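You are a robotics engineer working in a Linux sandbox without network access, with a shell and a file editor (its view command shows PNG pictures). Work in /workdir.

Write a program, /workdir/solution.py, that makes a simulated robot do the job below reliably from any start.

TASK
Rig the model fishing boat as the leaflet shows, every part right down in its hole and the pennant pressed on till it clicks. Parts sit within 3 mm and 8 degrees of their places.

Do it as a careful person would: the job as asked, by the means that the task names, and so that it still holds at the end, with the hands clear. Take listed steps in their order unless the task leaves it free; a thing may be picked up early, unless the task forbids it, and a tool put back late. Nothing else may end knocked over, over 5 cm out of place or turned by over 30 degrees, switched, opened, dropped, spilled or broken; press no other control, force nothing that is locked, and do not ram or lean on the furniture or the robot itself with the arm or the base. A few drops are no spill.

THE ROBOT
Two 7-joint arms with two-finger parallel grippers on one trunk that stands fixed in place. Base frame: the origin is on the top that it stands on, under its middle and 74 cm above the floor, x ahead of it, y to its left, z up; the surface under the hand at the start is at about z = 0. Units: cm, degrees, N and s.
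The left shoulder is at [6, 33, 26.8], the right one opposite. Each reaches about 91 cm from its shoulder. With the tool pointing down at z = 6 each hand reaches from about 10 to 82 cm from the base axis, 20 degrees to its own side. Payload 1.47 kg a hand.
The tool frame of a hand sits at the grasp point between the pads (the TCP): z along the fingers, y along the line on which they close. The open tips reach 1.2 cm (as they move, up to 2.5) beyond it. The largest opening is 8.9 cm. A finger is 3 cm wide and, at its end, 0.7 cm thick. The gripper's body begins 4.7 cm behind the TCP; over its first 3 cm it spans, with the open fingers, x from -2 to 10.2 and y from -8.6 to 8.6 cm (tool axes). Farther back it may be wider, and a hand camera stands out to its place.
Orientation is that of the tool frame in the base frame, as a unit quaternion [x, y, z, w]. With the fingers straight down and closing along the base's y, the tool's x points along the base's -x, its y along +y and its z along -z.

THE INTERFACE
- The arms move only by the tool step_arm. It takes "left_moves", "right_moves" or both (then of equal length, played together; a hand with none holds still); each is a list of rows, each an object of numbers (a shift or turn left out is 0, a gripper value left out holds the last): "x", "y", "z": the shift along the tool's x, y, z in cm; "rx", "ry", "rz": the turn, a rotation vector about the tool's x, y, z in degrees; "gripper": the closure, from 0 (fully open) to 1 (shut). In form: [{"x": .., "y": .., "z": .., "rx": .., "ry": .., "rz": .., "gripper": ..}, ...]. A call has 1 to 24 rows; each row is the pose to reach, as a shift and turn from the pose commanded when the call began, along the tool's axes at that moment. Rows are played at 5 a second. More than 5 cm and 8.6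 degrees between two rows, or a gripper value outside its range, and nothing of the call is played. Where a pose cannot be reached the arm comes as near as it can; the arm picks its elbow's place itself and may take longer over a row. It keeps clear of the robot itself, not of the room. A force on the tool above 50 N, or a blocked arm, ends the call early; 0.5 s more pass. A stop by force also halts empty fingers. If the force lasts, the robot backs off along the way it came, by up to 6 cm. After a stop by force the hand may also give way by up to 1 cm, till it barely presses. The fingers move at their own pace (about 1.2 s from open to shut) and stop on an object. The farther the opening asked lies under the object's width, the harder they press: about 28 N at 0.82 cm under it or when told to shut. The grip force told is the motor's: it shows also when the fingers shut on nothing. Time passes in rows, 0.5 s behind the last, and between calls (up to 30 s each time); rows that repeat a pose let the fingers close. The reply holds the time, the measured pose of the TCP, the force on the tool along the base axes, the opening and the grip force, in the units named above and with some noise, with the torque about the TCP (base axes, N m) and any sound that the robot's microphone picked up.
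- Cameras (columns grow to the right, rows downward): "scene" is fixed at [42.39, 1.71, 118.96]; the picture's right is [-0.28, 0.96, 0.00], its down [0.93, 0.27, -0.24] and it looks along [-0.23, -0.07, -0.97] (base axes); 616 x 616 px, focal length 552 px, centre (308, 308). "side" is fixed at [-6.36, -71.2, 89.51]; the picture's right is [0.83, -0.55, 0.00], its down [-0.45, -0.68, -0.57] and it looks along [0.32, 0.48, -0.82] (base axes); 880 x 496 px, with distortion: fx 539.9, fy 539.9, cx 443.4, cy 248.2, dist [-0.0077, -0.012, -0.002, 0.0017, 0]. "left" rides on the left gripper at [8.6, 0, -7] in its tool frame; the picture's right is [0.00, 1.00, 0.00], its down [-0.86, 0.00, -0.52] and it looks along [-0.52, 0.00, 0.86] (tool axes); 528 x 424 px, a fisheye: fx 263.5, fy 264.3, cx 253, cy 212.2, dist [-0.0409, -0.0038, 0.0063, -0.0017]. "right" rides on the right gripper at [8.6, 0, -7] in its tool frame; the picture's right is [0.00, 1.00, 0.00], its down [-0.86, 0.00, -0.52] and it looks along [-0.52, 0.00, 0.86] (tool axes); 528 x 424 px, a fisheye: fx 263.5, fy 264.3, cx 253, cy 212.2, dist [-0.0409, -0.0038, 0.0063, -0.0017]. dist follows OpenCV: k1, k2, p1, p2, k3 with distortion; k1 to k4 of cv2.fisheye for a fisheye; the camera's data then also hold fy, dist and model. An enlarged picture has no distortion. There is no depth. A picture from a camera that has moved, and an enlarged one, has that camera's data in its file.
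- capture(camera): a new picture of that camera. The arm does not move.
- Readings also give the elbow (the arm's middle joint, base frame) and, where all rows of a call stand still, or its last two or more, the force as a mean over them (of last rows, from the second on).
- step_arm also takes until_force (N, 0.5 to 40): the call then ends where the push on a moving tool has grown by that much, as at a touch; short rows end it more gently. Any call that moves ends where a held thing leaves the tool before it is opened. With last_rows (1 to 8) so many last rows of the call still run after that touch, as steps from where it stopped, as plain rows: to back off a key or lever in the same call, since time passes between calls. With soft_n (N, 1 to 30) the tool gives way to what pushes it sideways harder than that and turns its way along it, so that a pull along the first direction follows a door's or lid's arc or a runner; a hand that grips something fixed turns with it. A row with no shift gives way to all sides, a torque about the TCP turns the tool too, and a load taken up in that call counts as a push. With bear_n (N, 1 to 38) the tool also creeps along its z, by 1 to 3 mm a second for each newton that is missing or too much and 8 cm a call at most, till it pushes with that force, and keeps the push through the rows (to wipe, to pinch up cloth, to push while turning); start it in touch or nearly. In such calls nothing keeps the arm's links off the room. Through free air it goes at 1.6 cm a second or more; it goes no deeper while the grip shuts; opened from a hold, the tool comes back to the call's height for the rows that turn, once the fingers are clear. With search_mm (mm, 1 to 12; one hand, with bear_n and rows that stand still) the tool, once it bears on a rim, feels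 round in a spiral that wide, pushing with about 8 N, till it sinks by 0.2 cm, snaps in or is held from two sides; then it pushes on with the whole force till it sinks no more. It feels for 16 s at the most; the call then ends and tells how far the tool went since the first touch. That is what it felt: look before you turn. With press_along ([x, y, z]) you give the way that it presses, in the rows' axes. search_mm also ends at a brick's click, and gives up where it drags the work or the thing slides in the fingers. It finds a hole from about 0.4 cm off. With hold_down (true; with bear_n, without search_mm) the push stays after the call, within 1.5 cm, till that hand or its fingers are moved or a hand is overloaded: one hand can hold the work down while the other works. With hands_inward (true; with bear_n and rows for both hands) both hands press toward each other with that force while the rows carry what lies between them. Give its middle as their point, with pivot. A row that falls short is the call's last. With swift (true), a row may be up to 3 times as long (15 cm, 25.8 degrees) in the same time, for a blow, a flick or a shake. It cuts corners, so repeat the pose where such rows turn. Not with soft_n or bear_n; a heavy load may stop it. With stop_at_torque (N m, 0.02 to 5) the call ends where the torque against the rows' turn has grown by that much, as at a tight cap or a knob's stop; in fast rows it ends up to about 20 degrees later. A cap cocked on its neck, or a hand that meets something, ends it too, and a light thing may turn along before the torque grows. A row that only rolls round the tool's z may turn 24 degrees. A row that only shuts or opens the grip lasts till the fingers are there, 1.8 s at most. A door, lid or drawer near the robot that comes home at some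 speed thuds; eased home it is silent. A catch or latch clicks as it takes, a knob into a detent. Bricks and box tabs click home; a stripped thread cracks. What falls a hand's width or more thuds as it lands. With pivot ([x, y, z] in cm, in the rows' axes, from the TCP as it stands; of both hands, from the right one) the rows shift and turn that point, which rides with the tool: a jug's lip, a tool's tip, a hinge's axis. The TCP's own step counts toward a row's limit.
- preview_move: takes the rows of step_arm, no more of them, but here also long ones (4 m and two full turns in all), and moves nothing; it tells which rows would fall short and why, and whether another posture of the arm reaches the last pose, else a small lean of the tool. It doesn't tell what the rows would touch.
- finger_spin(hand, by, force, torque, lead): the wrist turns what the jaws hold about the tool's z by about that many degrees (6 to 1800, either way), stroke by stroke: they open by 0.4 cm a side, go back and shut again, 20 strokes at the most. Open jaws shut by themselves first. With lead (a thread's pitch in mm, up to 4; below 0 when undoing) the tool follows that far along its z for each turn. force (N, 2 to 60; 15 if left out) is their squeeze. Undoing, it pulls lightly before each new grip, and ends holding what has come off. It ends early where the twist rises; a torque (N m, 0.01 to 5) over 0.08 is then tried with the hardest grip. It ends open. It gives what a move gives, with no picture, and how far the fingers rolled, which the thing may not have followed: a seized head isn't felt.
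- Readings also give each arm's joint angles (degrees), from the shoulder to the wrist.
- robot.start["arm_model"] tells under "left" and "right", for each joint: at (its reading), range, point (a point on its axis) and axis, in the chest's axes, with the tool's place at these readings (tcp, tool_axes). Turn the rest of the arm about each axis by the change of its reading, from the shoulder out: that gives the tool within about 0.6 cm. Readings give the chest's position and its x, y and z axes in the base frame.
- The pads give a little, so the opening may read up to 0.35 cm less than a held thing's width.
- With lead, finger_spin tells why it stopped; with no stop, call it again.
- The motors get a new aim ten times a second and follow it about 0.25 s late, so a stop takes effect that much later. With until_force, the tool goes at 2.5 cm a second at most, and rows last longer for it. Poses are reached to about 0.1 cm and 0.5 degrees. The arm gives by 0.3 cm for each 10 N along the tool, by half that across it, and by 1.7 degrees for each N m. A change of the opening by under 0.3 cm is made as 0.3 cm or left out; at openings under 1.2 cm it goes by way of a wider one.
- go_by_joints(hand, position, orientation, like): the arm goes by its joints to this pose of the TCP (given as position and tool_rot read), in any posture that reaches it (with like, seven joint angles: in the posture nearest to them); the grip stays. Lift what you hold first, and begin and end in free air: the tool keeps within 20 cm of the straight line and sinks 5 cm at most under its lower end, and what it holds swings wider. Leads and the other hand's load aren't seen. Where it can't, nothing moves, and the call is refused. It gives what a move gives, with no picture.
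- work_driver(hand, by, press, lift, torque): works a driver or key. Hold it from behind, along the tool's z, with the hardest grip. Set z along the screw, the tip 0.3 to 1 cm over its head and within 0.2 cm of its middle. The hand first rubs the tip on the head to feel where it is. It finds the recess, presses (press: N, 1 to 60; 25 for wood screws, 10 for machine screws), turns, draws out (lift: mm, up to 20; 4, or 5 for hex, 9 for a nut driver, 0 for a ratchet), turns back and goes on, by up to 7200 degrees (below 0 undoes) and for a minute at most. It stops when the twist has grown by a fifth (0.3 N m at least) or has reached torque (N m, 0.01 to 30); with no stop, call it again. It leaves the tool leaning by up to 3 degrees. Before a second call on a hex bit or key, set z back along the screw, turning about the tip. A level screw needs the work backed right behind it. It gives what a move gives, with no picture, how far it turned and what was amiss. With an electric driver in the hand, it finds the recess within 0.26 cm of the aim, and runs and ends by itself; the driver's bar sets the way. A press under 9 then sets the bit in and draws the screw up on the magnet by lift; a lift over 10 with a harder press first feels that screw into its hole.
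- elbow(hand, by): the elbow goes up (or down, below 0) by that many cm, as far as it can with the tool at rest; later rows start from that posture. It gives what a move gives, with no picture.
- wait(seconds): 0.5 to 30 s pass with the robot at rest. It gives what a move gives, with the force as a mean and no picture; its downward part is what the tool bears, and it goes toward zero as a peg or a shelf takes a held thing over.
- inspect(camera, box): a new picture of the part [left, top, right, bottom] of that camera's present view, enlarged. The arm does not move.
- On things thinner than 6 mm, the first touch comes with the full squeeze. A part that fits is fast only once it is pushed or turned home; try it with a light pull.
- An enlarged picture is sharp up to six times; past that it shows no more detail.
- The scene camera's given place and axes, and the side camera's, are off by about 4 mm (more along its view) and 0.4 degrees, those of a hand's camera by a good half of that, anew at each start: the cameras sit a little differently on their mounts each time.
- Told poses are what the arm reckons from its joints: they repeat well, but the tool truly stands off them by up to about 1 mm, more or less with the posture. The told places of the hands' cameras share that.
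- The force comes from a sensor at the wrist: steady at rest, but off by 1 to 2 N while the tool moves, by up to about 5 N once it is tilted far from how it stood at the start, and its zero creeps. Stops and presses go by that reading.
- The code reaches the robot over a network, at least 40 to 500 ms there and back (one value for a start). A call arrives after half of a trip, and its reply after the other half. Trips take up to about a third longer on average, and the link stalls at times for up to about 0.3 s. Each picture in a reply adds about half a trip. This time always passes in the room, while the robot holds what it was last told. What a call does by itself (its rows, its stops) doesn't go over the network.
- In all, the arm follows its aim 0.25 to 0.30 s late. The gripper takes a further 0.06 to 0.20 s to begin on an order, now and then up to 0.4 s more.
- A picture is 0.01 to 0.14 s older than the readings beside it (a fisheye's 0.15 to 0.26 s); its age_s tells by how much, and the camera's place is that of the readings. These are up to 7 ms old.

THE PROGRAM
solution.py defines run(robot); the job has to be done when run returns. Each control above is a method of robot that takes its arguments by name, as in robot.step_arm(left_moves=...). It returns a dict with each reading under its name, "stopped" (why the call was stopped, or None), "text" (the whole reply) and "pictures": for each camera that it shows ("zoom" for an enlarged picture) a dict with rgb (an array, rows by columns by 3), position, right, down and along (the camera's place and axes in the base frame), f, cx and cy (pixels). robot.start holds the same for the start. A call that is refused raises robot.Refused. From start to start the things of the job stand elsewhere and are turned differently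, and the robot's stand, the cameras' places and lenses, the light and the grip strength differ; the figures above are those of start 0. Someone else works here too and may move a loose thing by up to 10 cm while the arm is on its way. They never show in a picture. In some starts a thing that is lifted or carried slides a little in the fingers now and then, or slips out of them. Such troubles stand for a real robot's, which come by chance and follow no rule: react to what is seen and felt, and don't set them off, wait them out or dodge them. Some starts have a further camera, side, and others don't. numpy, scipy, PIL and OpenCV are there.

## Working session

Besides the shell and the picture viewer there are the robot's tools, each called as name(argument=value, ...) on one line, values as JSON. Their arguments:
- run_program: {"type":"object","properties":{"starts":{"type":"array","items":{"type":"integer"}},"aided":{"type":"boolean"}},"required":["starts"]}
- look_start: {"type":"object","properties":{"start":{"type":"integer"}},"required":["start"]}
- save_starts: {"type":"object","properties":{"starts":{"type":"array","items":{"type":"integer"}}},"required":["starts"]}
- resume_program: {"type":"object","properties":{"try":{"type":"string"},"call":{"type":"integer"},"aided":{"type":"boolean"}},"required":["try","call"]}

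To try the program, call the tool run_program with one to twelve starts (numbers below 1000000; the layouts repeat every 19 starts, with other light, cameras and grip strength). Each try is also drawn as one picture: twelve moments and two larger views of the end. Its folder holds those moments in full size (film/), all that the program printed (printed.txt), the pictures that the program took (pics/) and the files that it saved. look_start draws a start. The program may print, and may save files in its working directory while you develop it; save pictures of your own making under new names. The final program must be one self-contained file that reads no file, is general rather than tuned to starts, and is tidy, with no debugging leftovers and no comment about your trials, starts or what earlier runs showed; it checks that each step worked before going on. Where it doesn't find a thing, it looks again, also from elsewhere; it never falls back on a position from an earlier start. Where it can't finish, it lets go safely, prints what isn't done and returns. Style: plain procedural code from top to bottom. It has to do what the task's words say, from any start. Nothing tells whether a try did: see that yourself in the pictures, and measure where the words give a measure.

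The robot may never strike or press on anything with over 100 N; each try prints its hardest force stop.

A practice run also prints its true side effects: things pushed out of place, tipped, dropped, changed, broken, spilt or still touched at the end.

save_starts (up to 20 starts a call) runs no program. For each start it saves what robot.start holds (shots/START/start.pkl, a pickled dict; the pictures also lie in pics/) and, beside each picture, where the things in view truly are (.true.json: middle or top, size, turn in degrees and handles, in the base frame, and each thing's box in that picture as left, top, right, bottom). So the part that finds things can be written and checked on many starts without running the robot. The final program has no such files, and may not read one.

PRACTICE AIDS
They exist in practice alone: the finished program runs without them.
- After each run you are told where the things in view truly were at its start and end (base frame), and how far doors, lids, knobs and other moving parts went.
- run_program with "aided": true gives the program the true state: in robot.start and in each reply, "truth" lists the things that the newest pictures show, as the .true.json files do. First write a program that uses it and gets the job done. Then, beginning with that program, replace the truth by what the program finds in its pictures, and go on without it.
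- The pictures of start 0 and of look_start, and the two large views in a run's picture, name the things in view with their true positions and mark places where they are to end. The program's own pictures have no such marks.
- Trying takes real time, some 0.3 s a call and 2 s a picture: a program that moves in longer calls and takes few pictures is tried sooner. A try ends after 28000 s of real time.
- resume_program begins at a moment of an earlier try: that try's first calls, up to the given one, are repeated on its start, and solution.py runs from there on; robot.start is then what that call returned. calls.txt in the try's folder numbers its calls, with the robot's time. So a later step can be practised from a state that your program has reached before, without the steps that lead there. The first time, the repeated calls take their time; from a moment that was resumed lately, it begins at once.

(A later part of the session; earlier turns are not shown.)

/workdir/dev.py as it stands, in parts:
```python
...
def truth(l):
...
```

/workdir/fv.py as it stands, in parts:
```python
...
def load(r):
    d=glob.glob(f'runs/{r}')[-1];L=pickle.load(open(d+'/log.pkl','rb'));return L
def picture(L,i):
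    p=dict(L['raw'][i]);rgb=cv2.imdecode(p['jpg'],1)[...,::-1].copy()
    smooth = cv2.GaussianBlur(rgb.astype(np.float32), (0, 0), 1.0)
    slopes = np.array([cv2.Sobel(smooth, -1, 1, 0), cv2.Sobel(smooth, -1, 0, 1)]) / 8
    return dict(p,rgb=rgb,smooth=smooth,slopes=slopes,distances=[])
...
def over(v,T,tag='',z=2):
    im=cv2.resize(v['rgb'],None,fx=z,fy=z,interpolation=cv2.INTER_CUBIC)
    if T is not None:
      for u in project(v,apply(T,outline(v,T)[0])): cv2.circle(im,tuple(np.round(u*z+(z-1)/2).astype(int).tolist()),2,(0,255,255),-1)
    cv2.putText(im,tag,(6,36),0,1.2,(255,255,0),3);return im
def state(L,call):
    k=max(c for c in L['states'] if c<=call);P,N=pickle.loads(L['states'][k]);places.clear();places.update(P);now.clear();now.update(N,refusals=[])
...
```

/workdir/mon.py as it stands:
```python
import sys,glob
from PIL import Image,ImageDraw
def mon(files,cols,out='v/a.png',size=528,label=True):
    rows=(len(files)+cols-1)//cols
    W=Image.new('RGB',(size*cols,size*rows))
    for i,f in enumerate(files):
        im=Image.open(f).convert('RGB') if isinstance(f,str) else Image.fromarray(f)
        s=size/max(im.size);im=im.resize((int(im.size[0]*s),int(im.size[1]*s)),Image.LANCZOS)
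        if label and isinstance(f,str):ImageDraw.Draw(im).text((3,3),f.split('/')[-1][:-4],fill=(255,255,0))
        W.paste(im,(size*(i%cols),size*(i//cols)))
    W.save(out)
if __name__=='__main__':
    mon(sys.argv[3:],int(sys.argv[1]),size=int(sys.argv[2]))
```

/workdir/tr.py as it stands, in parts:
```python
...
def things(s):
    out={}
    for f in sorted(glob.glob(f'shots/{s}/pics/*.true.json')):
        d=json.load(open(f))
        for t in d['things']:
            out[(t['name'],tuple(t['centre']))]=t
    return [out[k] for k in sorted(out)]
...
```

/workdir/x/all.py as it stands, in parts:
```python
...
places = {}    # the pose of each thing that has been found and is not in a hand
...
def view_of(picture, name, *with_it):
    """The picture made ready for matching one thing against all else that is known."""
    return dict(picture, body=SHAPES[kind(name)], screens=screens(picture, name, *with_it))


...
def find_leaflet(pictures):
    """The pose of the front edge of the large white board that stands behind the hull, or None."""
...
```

View /workdir/v/a.png

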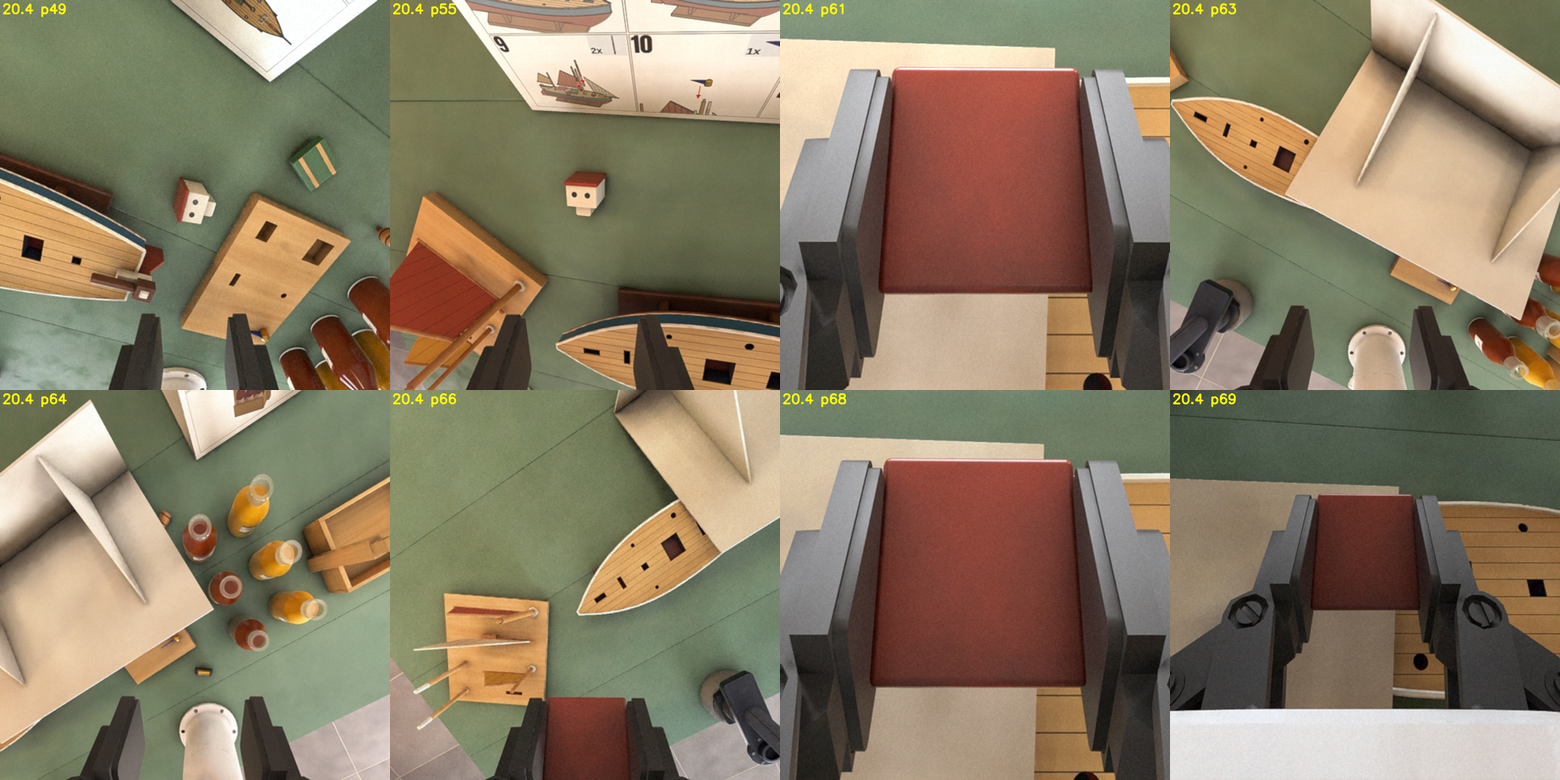

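```bash
cd /workdir && python3 - <<'E'
from fv import *
for r in ('019_start4','020_start4','020_start7','020_start1'):
    L=load(r);state(L,60);print(r,places['leaflet'][:3,[3,0]].T if 'leaflet' in places else None,[k for k in places if 'bot' in k].__len__())
L=load('020_start4');state(L,60)
ims=[]
for i in (3,4,8,9):
    p=picture(L,i);ims.append(over(view_of(p,'leaflet'),places.get('leaflet')))
mon(ims,4,size=390)
E
grep -n -A3 '^ *1\(58\|64\)\b' runs/020_start4/calls.txt | cut -c1-200 | head -8
```

```text
019_start4 None 3
020_start4 None 3
020_start7 [[50.24 12.48 -0.01]
 [ 0.97  0.25 -0.  ]] 3
020_start1 [[53.69 22.29 -0.01]
 [ 1.   -0.01 -0.  ]] 3
158:158 323.0 s go_by_joints
159-159 323.3 s inspect
160-160 327.1 s inspect
161-161 329.0 s inspect
--
164:164 336.6 s go_by_joints
165-165 339.4 s go_by_joints
166-166 341.8 s go_by_joints
```

View /workdir/v/a.png

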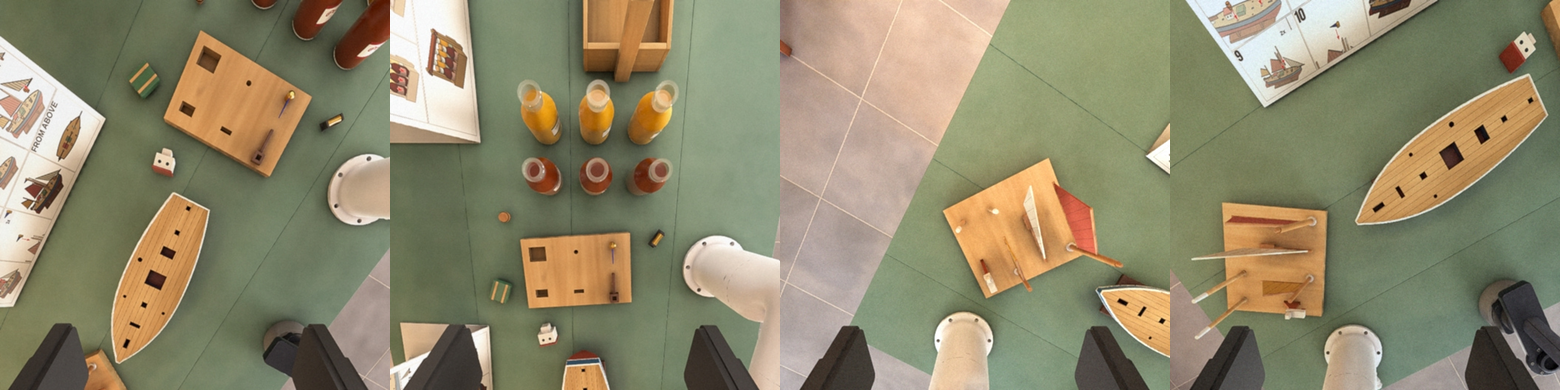

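```bash
cd /workdir && cat sv.py tr.py; python3 - <<'E'
from fv import *
for l in range(19):
    t=things(l);print(l,[(np.round(x['centre'][:2],0).tolist(),round(x['yaw']+90)) for x in t if 'leaflet' in x['name']],'hull y',truth(l)['hull'][1,3].round(),[np.round(x['centre'][1]) for x in t if 'carrier' in x['name']],end=' | ')
import dev
L=load('020_start4');state(L,23);P=[picture(L,i) for i in (3,4,8,9,10)]
r0=dev.refine
def r1(V,T,*a,**k):
    o=r0(V,T,*a,**k);print(T[:3,3],T[:2,0],o[0][:3,3],o[1]);return o
dev.refine=r1;print(dev.find_leaflet(P))
E
```

```text
import glob,pickle
def log(l): return pickle.load(open([f for f in glob.glob(f'runs/0*_start{l+19}/log.pkl') if f[5:8] in('008','009','010')][0],'rb'))
import json,glob,pickle
def things(s):
    out={}
    for f in sorted(glob.glob(f'shots/{s}/pics/*.true.json')):
        d=json.load(open(f))
        for t in d['things']:
            out[(t['name'],tuple(t['centre']))]=t
    return [out[k] for k in sorted(out)]
if __name__=='__main__':
  for s in range(20):
    st=pickle.load(open(f'shots/{s}/start.pkl','rb'))
    print('==',s,st['left_position'],st['right_position'],st['chest position'],st['pictures']['scene']['position'],st['pictures']['scene']['f'],list(st['pictures']))
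    for t in things(s):
        if s<3 or t['name'] in('model boat hull',): print('  ',t['name'],t['centre'],t['size'],t['yaw'],t['tilt'],t['foot_top_z'],{k:v for k,v in t.items() if k not in('name','centre','size','yaw','tilt','foot_top_z','box')})
    print('    ',sorted(set(t['name'] for t in things(s))))
0 [] hull y -0.0 [] | 1 [([64.0, 22.0], -1)] hull y 27.0 [] | 2 [([63.0, -12.0], 0)] hull y -11.0 [] | 3 [([59.0, 4.0], -5)] hull y 3.0 [] | 4 [([64.0, 1.0], -2)] hull y 1.0 [] | 5 [([63.0, 8.0], -4)] hull y 4.0 [] | 6 [] hull y 54.0 [] | 7 [([59.0, 15.0], 15)] hull y 11.0 [] | 8 [([61.0, 22.0], -2)] hull y 14.0 [] | 9 [([58.0, 15.0], -1)] hull y 11.0 [] | 10 [] hull y 19.0 [] | 11 [] hull y 4.0 [] | 12 [([58.0, 2.0], 3)] hull y 10.0 [] | 13 [] hull y 21.0 [] | 14 [([61.0, 9.0], -4)] hull y 12.0 [] | 15 [([60.0, 21.0], 1)] hull y 20.0 [] | 16 [] hull y 6.0 [] | 17 [([62.0, 15.0], 1)] hull y 14.0 [] | 18 [([52.0, 2.0], -2)] hull y 9.0 [] | None
```

```bash
cd /workdir && ls && wc -l src/*.py
```

```text
bm.py
bu.py
dev.py
ed.py
fm.py
fv.py
fz.py
lg.py
mk.sh
mon.py
pics
rs.py
runs
shots
sim.py
sm.py
sm.sh
solution.py
src
ss.sh
start0
sv.py
t.py
tp.py
tr.py
two.sh
v
x
  155 src/a_geometry.py
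  186 src/b_models.py
  223 src/c_arms.py
  133 src/d_motion.py
  345 src/e_vision.py
  246 src/f_finding.py
  198 src/g_planning.py
  277 src/h_job.py
 1763 total
```

```bash
cd /workdir && cat src/a_geometry.py src/b_models.py
```

```text
import contextlib
import functools
import time

import numpy as np
import cv2
from scipy import ndimage
from scipy.sparse.csgraph import dijkstra
from scipy.spatial import ConvexHull, cKDTree
from scipy.spatial.transform import Rotation

# ---------------------------------------------------------------- poses (4 x 4, cm)

EX, EY, EZ = np.eye(3)


def pose(point=(0, 0, 0), axes=np.eye(3)):
    T = np.eye(4)
    T[:3, :3] = axes
    T[:3, 3] = point
    return T


def turn(axis, degrees):
    return cv2.Rodrigues(np.asarray(axis, float) * np.radians(degrees))[0]


def turn_vector(axes):
    return Rotation.from_matrix(axes).as_rotvec(degrees=True)


def turn_angle(axes):
    return np.degrees(np.arccos(np.clip((np.trace(axes[:3, :3]) - 1) / 2, -1, 1)))


def inverse(T):
    return pose(-T[:3, 3] @ T[:3, :3], T[:3, :3].T)


def apply(T, points):
    return np.asarray(points) @ T[:3, :3].T + T[:3, 3]


def shifted(T, shift):
    return pose(T[:3, 3] + shift, T[:3, :3])


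def twist(change):
    """The pose for a shift (cm) and a rotation vector (radians)."""
    return pose(change[:3], cv2.Rodrigues(np.array(change[3:], float))[0])


def is_near(A, B, distance, angle):
    return np.linalg.norm(A[:3, 3] - B[:3, 3]) < distance and turn_angle(inverse(A) @ B) < angle


def unit(v):
    return v / (np.linalg.norm(v, axis=-1, keepdims=True) + 1e-12)


# ---------------------------------------------------------------- shapes made of convex solids


def span(size):
    return (-size / 2, size / 2) if np.isscalar(size) else size


def box(x, y, z, bevel=0.0):
    """Corners of a box; each side is a length about zero or a (low, high) pair."""
    corners = np.array([(a, b, c) for a in span(x) for b in span(y) for c in span(z)], float)
    if not bevel:
        return corners
    inward = np.sign(corners.mean(0) - corners) * bevel
    return np.vstack([corners + inward * (1 - axis) for axis in np.eye(3)])


def lathe(profile, at=(0, 0, 0), axes=np.eye(3), sides=20):
    """Corners of a round solid from (radius, height) pairs."""
    angles = np.arange(sides) * 2 * np.pi / sides
    rings = [(r * np.cos(a), r * np.sin(a), z) for r, z in profile for a in angles]
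    return apply(pose(at, axes), rings)


def rod(start, end, radius, sides=12):
    along = unit(np.subtract(end, start))
    across = unit(np.cross(along, EZ))
    axes = np.array([across, np.cross(along, across), along]).T
    length = np.linalg.norm(np.subtract(end, start))
    return lathe([(radius, 0), (radius, length)], start, axes, sides)


def plate(outline, thickness):
    """Corners of a flat solid from its outline in x and z."""
    return np.array([(x, y, z) for x, z in outline for y in span(thickness)], float)


def peg(x, y, length, at=(0, 0, 0)):
    """A square peg with a tapered end; a negative length points down."""
    shaft = box(x, y, (0, length - 0.14 * np.sign(length)))
    return np.vstack([shaft, box(x - 0.2, y - 0.2, (length, length))[::2]]) + at


def thin(points, spacing):
    """One of the points from each cell of a grid."""
    cells = np.round(points / spacing) @ (1, 1e3, 1e6)
    return points[np.unique(cells, return_index=True)[1]]


def shape(*solids):
    """Join (colour, corners) pairs into one shape with its edges, faces and surface dots."""
    corners, planes, first_plane, ends, normals, owner, facets = [], [], [], [], [], [], []
    for number, (_, points) in enumerate(solids):
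        skin = ConvexHull(points)
        faces = skin.equations
        for i, (triangle, neighbours) in enumerate(zip(skin.simplices, skin.neighbors)):
            facets.append((points[triangle], faces[i, :3], number))
            for k, j in enumerate(neighbours):
                if i < j and faces[i, :3] @ faces[j, :3] < 0.99999:
                    ends.append(np.delete(triangle, k) + len(corners))
                    normals.append((faces[i, :3], faces[j, :3]))
                    owner.append(number)
        first_plane.append(len(planes))
        planes.extend(np.unique(np.round(faces, 5), axis=0))
        corners.extend(points)
    corners, planes = np.array(corners), np.array(planes)
    triangles, facing, source = map(np.array, zip(*facets))
    sides = triangles[:, 1:] - triangles[:, :1]
    areas = np.linalg.norm(np.cross(sides[:, 0], sides[:, 1]), axis=1) / 2
    chance = np.random.default_rng(0)
    count = int(np.clip(areas.sum() * 40, 2000, 15000))
    drawn = chance.choice(len(areas), count, p=areas / areas.sum())
    dots = np.einsum("nk,nkj->nj", chance.dirichlet((1, 1, 1), count), triangles[drawn])
    beyond = (dots + facing[drawn] * 0.002) @ planes[:, :3].T + planes[:, 3]
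    outside = np.maximum.reduceat(beyond, first_plane, axis=1).min(1) > 0
    dots, drawn = dots[outside], drawn[outside]
    middle = (corners.min(0) + corners.max(0)) / 2
    return dict(solids=solids, corners=corners, planes=planes, first_plane=first_plane,
                ends=np.array(ends), normals=np.array(normals), owner=np.array(owner),
                colours=np.array([colour for colour, _ in solids]),
                dots=dots, dot_normals=facing[drawn], dot_owner=source[drawn],
                area=areas.sum() * outside.mean(), middle=middle,
                radius=np.linalg.norm(corners - middle, axis=1).max(),
                crust=thin(np.vstack([corners, dots]), 0.25 if areas.sum() < 2500 else 0.5))


def ray_hits(body, eye, targets):
    """For each ray and solid: the share of the way to the target at which it enters, or inf."""
    planes = body["planes"]
    slope = (targets - eye) @ planes[:, :3].T + 1e-12
    share = -(planes[:, :3] @ eye + planes[:, 3]) / slope
    enter = np.maximum.reduceat(np.where(slope < 0, share, 0), body["first_plane"], axis=1)
    leave = np.minimum.reduceat(np.where(slope > 0, share, np.inf), body["first_plane"], axis=1)
    return np.where(enter < leave, enter, np.inf)


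# ---------------------------------------------------------------- the kit and what stands around it
# A part's origin lies on the axis of its peg or socket, level with the face it sits on; x is forward.


def spot(x, y, size):
    """The dark mouth of a round (diameter) or square (two sides) hole."""
    if np.isscalar(size):
        return "dark", lathe([(size / 2, -0.01), (size / 2, 0.008)], (x, y, 0), sides=16)
    return "dark", box(*size, (-0.01, 0.008)) + (x, y, 0)


def round_peg(radius, length):
    return lathe([(radius, 0), (radius, 0.13 - length), (radius - 0.1, -length)])


def collar(radius, height):
    return lathe([(radius, 0), (radius, height - 0.06), (radius - 0.06, height)])


def deck_plan(inset, *heights):
    """Corners round the outline of the deck, drawn in by the inset, at each of the heights."""
    half = (3.22, 3.93, 4.52, 4.98, 5.28, 5.46, 5.5, 5.39, 5.02, 4.35, 3.36, 1.95, 0.25)
    side = np.column_stack([np.linspace(-1, 1, 13) * (16.5 - inset), np.subtract(half, inset)])
    return np.array([(x, y, z) for z in heights for x, y in np.vstack([side, side[::-1] * (1, -1)])])


def gaff_rig(colour, tack, clew, throat, peak, boom, spar):
    """Boom, gaff and cloth of a four-cornered sail."""
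    return (("brown", rod((0, 0, tack), (boom, 0, clew[1]), spar)),
            ("brown", rod((0, 0, throat), (peak[0], 0, peak[1]), spar - 0.035)),
            (colour, plate([(0, tack), clew, peak, (0, throat)], 0.2)))


def finger_layer(half, base, tip, rounding, inner, outer):
    side = [(half, base), (half, tip - rounding), (half - 0.3 * rounding, tip - 0.3 * rounding),
            (half - rounding, tip)]
    return "black", plate(side + [(-x, z) for x, z in side], (inner, outer))


HOLES = {"rudder": (0.72, 0.72), "mizzen": (0.82, 0.82), "deckhouse": (1.62, 2.42), "hatch": (2.82, 3.22),
         "mainsail": (1.02, 1.02), "windlass": (0.72, 2.02), "jib": (2.02, 0.82), "cask": 0.82, "pole": 0.62}

# In the leaflet's order: what each part goes on, and where.
SEATS = {
    "rudder": ("hull", pose((-15.3, 0, 0))),
    "tiller": ("rudder", pose((-2.1, 0, 1.2))),
    "deckhouse": ("hull", pose((-7.1, 0, 0))),
    "hatch": ("hull", pose((-1.7, 0, 0))),
    "cask": ("hull", pose((-3.9, -3.9, 0))),
    "windlass": ("hull", pose((7.9, 0, 0))),
    "mizzen": ("hull", pose((-10.9, 0, 0))),
    "mainsail": ("hull", pose((3.5, 0, 0))),
    "jib": ("hull", pose((12.1, 0, 0))),
    "pole 1": ("hull", pose((3.5, -3.8, 0))),
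    "pole 2": ("hull", pose((3.5, 3.8, 0))),
    "pennant": ("mainsail", pose((0, 0, 18.3)))}

# The slot that each part has in its rack.
SLOTS = {
    "rudder": ("sail_rack", pose((6.55, -8, 4.6))),
    "mizzen": ("sail_rack", pose((7, -2.5, 0), turn(EY, -2))),
    "mainsail": ("sail_rack", pose((7, 8.5, 0), turn(EY, -2))),
    "jib": ("sail_rack", pose((-0.8, 3, 0))),
    "pole 1": ("sail_rack", pose((-6, -8, 0))),
    "pole 2": ("sail_rack", pose((-6, -2.5, 0))),
    "tiller": ("fittings_rack", pose((-5.5, -7, 0))),
    "pennant": ("fittings_rack", pose((5, -7, 0))),
    "deckhouse": ("fittings_rack", pose((-3.9, 7.5, 0))),
    "hatch": ("fittings_rack", pose((4, 7.5, 0))),
    "windlass": ("fittings_rack", pose((-3.9, 0, 0))),
    "cask": ("fittings_rack", pose((4, 0, 0)))}
FITTINGS = ("deckhouse", "hatch", "windlass", "cask")

DECK_HOLES = [spot(*T[:2, 3], HOLES[name.split()[0]]) for name, (on, T) in SEATS.items() if on == "hull"]

SHAPES = {
    "hull": shape(("any", deck_plan(0, -8, -0.05)), ("wood", deck_plan(0.02, -0.1, 0)), *DECK_HOLES,
                  *[("white", rod(a, b, 0.175, 6)) for a, b in zip(deck_plan(0, 0), deck_plan(0, 0, 0)[1:])]),
    "sail_rack": shape(("wood", box(19, 21, (-2.4, 0), 0.06))),
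    "fittings_rack": shape(("wood", box(14, 21, (-2.4, 0), 0.06)),
                           *[spot(*SLOTS[name][1][:2, 3], HOLES[name]) for name in FITTINGS],
                           *[("any", peg(0.5, 0.5, 0.9, SLOTS[name][1][:3, 3])) for name in ("tiller", "pennant")]),
    "rudder": shape(("white", box((-2.8, 0.6), 1.2, (0, 1.2), 0.07)), ("white", peg(0.8, 0.8, 1.7, (-2.1, 0, 1))),
                    ("red", peg(0.7, 0.7, -1.35)), ("red", box((-2.8, -1.54), 0.5, (-6.6, 0.1))),
                    ("red", plate([(-2.8, -1.2), (-4.6, -4), (-4.6, -6.6), (-1.54, -6.6), (-1.54, -1.2)], 0.5))),
    "tiller": shape(("dark", box(1.77, 1.77, (0, 1.3), 0.03)), ("black", box(0.8, 0.8, (-0.004, 1.304))),
                    ("dark", box((0.5, 4.97), 0.58, (0.06, 1.24), 0.12))),
    "deckhouse": shape(("red", box(3.6, 4, (2.17, 2.6), 0.12)), ("white", box(3.2, 3.6, (0, 2.3), 0.05)),
                       ("white", peg(1.6, 2.4, -1.2)),
                       *[("black", rod((x, -1.82, 1.25), (x, 1.82, 1.25), 0.3)) for x in (-0.7, 0.7)]),
    "hatch": shape(("green", box(3.6, 4, (0, 1.4), 0.09)), ("green", peg(2.8, 3.2, -1)),
                   *[("wood", box(x, 4, (1.38, 1.5))) for x in ((0.8, 1.2), (-1.2, -0.8))]),
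    "cask": shape(("brown", lathe([(0.79, 0), (0.88, 0.6), (0.905, 1.15), (0.88, 1.7), (0.79, 2.3)])),
                  ("brown", round_peg(0.4, 1.25)),
                  *[("black", lathe([(0.925, z - 0.09), (0.925, z + 0.09)])) for z in (0.5, 1.78)]),
    "windlass": shape(("black", box(1.4, 3.6, (0, 0.4), 0.07)), ("black", peg(0.7, 2, -1.2)),
                      *[("black", box(1.2, y, (0.2, 1.91), 0.08)) for y in ((1.1, 1.5), (-1.5, -1.1))],
                      *[("yellow", lathe([(0.45, 0), (0.55, y)], (0, 0, 1.24), turn(EX, 90), 12))
                        for y in (1.1, -1.1)]),
    "mizzen": shape(("white", collar(0.75, 0.5)), ("brown", lathe([(0.395, 0.1), (0.315, 13.5)])),
                    ("brown", peg(0.8, 0.8, -1.8)), *gaff_rig("yellow", 4.4, (-7.5, 4.8), 9, (-4.6, 12.2), -7.8, 0.2)),
    "mainsail": shape(("white", collar(0.85, 0.5)), ("brown", lathe([(0.495, 0.1), (0.4, 18.3)])),
                      ("brown", peg(1, 1, -1.8)), ("brown", lathe([(0.25, 18), (0.25, 19.3), (0.15, 19.5)])),
                      *gaff_rig("red", 4.6, (-12.2, 5), 12.3, (-7.55, 16.6), -12.5, 0.24)),
    "jib": shape(("brown", box(3, 1.34, (0, 1.3), 0.08)), ("brown", peg(2, 0.8, -1.8)),
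                 ("brown", rod((0, 0, 0.68), (8.2, 0, 1.05), 0.29)),
                 ("white", plate([(-3.56, 3.32), (-6.21, 14.42), (7.62, 1.15)], 0.22))),
    "pole": shape(("wood", collar(0.545, 0.45)), ("wood", lathe([(0.405, 0.1), (0.345, 13.5)])),
                  ("white", lathe([(0.345, 13.5), (0.28, 16.5)])), ("wood", round_peg(0.3, 1.8))),
    "pennant": shape(("yellow", lathe([(0.645, 0), (0.645, 1.58), (0.3, 1.9)])),
                     ("blue", plate([(-3.6, 1), (-0.5, 0.28), (-0.5, 1.72)], 0.16))),
    "bottle": shape(("juice", lathe([(2.6, 0), (2.6, 9.8), (2.3, 11.3), (1.5, 13)])),
                    ("any", lathe([(1.5, 13), (1.5, 16.5)]))),
    "leaflet": shape(("white", plate([(0, 0.6), (13.9, 26.5), (14.1, 26.4), (0.2, 0.5)], 42)),
                     ("any", plate([(0.4, 0), (14.1, 26), (19.3, 0)], 41.6))),
    "clutter": shape(("any", box((-12, 45), (-16, -6), (0, 17))), ("any", box((-12, 45), (-80, -16), (0, 25))),
                     ("any", box((27, 45), (-16, -6), (0, 27)))),
    "foot": shape(("any", lathe([(6.4, 0), (6.4, 1.5)])), ("any", lathe([(4.8, 0), (4.8, 20)]))),
    "post": shape(("any", lathe([(4.8, 0), (4.8, 12)])), ("any", box((-11, 6), 6, (9, 12)))),
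    "finger": shape(finger_layer(1.46, -3.65, -0.04, 0.26, 0, 0.19), finger_layer(1.6, -4, 0, 0.26, 0.19, 0.69),
                    finger_layer(0.79, -4.3, -0.78, 0.47, 0.69, 1.39), ("any", box(3.4, (0.1, 4.4), (-9, -3.4)))),
    "palm": shape(("any", np.vstack([box(4, 10, (-5, -4.7)), box(7.6, 10, (-15, -9))])))}

# Where the pads may take a part: the point between them, the headings of the line on which
# they close, the part's width there, and how much less that grip is liked.
ACROSS, LENGTHWISE, ANY_WAY = (90, 270), (0, 180), range(0, 360, 30)
GRIPS = {
    "rudder": [((-0.9, 0, 0.95), ACROSS, 1.2, 0), ((-1.1, 0, 0.9), LENGTHWISE, 3.4, 1)],
    "tiller": [((0, 0, 0.95), ACROSS, 1.8, 0)] + [((2.05, y, 0.7), LENGTHWISE, 5.9, 2) for y in (-0.35, 0.35)],
    "deckhouse": [((0, 0, 2.4), LENGTHWISE, 3.6, 0), ((0, 0, 2.4), ACROSS, 4, 0)],
    "hatch": [((0, 0, 0.95), LENGTHWISE, 3.6, 0), ((0, 0, 0.95), ACROSS, 4, 0)],
    "cask": [((0, 0, 1.4), ANY_WAY, 1.87, 0)],
    "windlass": [((0, 0, 1.35), ACROSS, 3.3, 0), ((0, 0, 1.35), LENGTHWISE, 1.3, 0)],
    "mizzen": [((0, 0, 10), ACROSS, 0.7, 0), ((0, 0, 12.6), ANY_WAY, 0.67, 0.4)],
    "mainsail": [((0, 0, 15.8), ACROSS, 0.88, 0), ((0, 0, 17), ANY_WAY, 0.87, 0.3)],
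    "jib": [((0, 0, 0.95), ACROSS, 1.4, 0), ((0, 0, 6.6), ACROSS, 0.2, 0)]
    + [((0, y, 0.7), LENGTHWISE, 3, 2) for y in (-0.62, 0.62)],
    "pole": [((0, 0, 12.8), ANY_WAY, 0.72, 0), ((0, 0, 14.8), ANY_WAY, 0.7, 0.3)],
    "pennant": [((0, 0, 1.3), ACROSS, 1.29, 0), ((0, 0, 1.3), (60, 120, 240, 300), 1.29, 0.5)]
    + [((-1.48, y, 1), LENGTHWISE, 4.25, 2) for y in (-0.2, 0.2)]}

# How far each part goes in from the first touch.
STROKES = {"rudder": 1.4, "tiller": 1.5, "deckhouse": 1.2, "hatch": 1.0, "cask": 1.2, "windlass": 1.2,
           "mizzen": 1.8, "mainsail": 1.8, "jib": 1.8, "pole": 1.8, "pennant": 1.2}

TOPS = ("hull", "fittings_rack", "sail_rack")
ROUND = ("cask", "pole", "bottle")
REVERSIBLE = ("deckhouse", "hatch", "windlass")


def kind(name):
    return name.split()[0]


def same_turns(name, every=30):
    """The turns about its own axis under which a thing looks and fits the same."""
    every = every if kind(name) in ROUND else 180 if name in REVERSIBLE else 360
    return [pose(axes=turn(EZ, angle)) for angle in range(0, 360, every)]


@functools.cache
def rest_poses(name):
    """The ways in which a thing can rest on a level top at z = 0, with its middle over the origin."""
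    body = SHAPES[kind(name)]
    downs = [-EZ]
    if name in SEATS:
        centre = body["dots"].mean(0)
        faces = ConvexHull(body["corners"]).equations
        heights = -(faces[:, :3] @ centre + faces[:, 3])
        downs = []
        for down in faces[np.argsort(heights), :3]:
            nudged = down + 0.07 * unit(np.cross(down, lathe([(1, 0.4), (1, -0.4)], sides=6)))
            met = faces[np.argmax(nudged @ faces[:, :3].T / heights, axis=1), :3]
            twins = np.array([T[:3, :3] @ down for T in same_turns(name, 6)])
            if (met @ twins.T).max(1).min() > 0.99 and all((twins @ known).max() < 0.97 for known in downs):
                downs.append(down)
    poses = []
    for down in downs:
        if kind(name) in ROUND:
            down = np.array([0, np.hypot(*down[:2]), down[2]])
        axes = turn(unit(np.cross(down + 1e-9, -EZ)), np.degrees(np.arccos(np.clip(-down[2], -1, 1))))
        x, y, _ = axes @ body["middle"]
        poses.append(pose((-x, -y, (body["corners"] @ down).max()), axes))
    return poses
```

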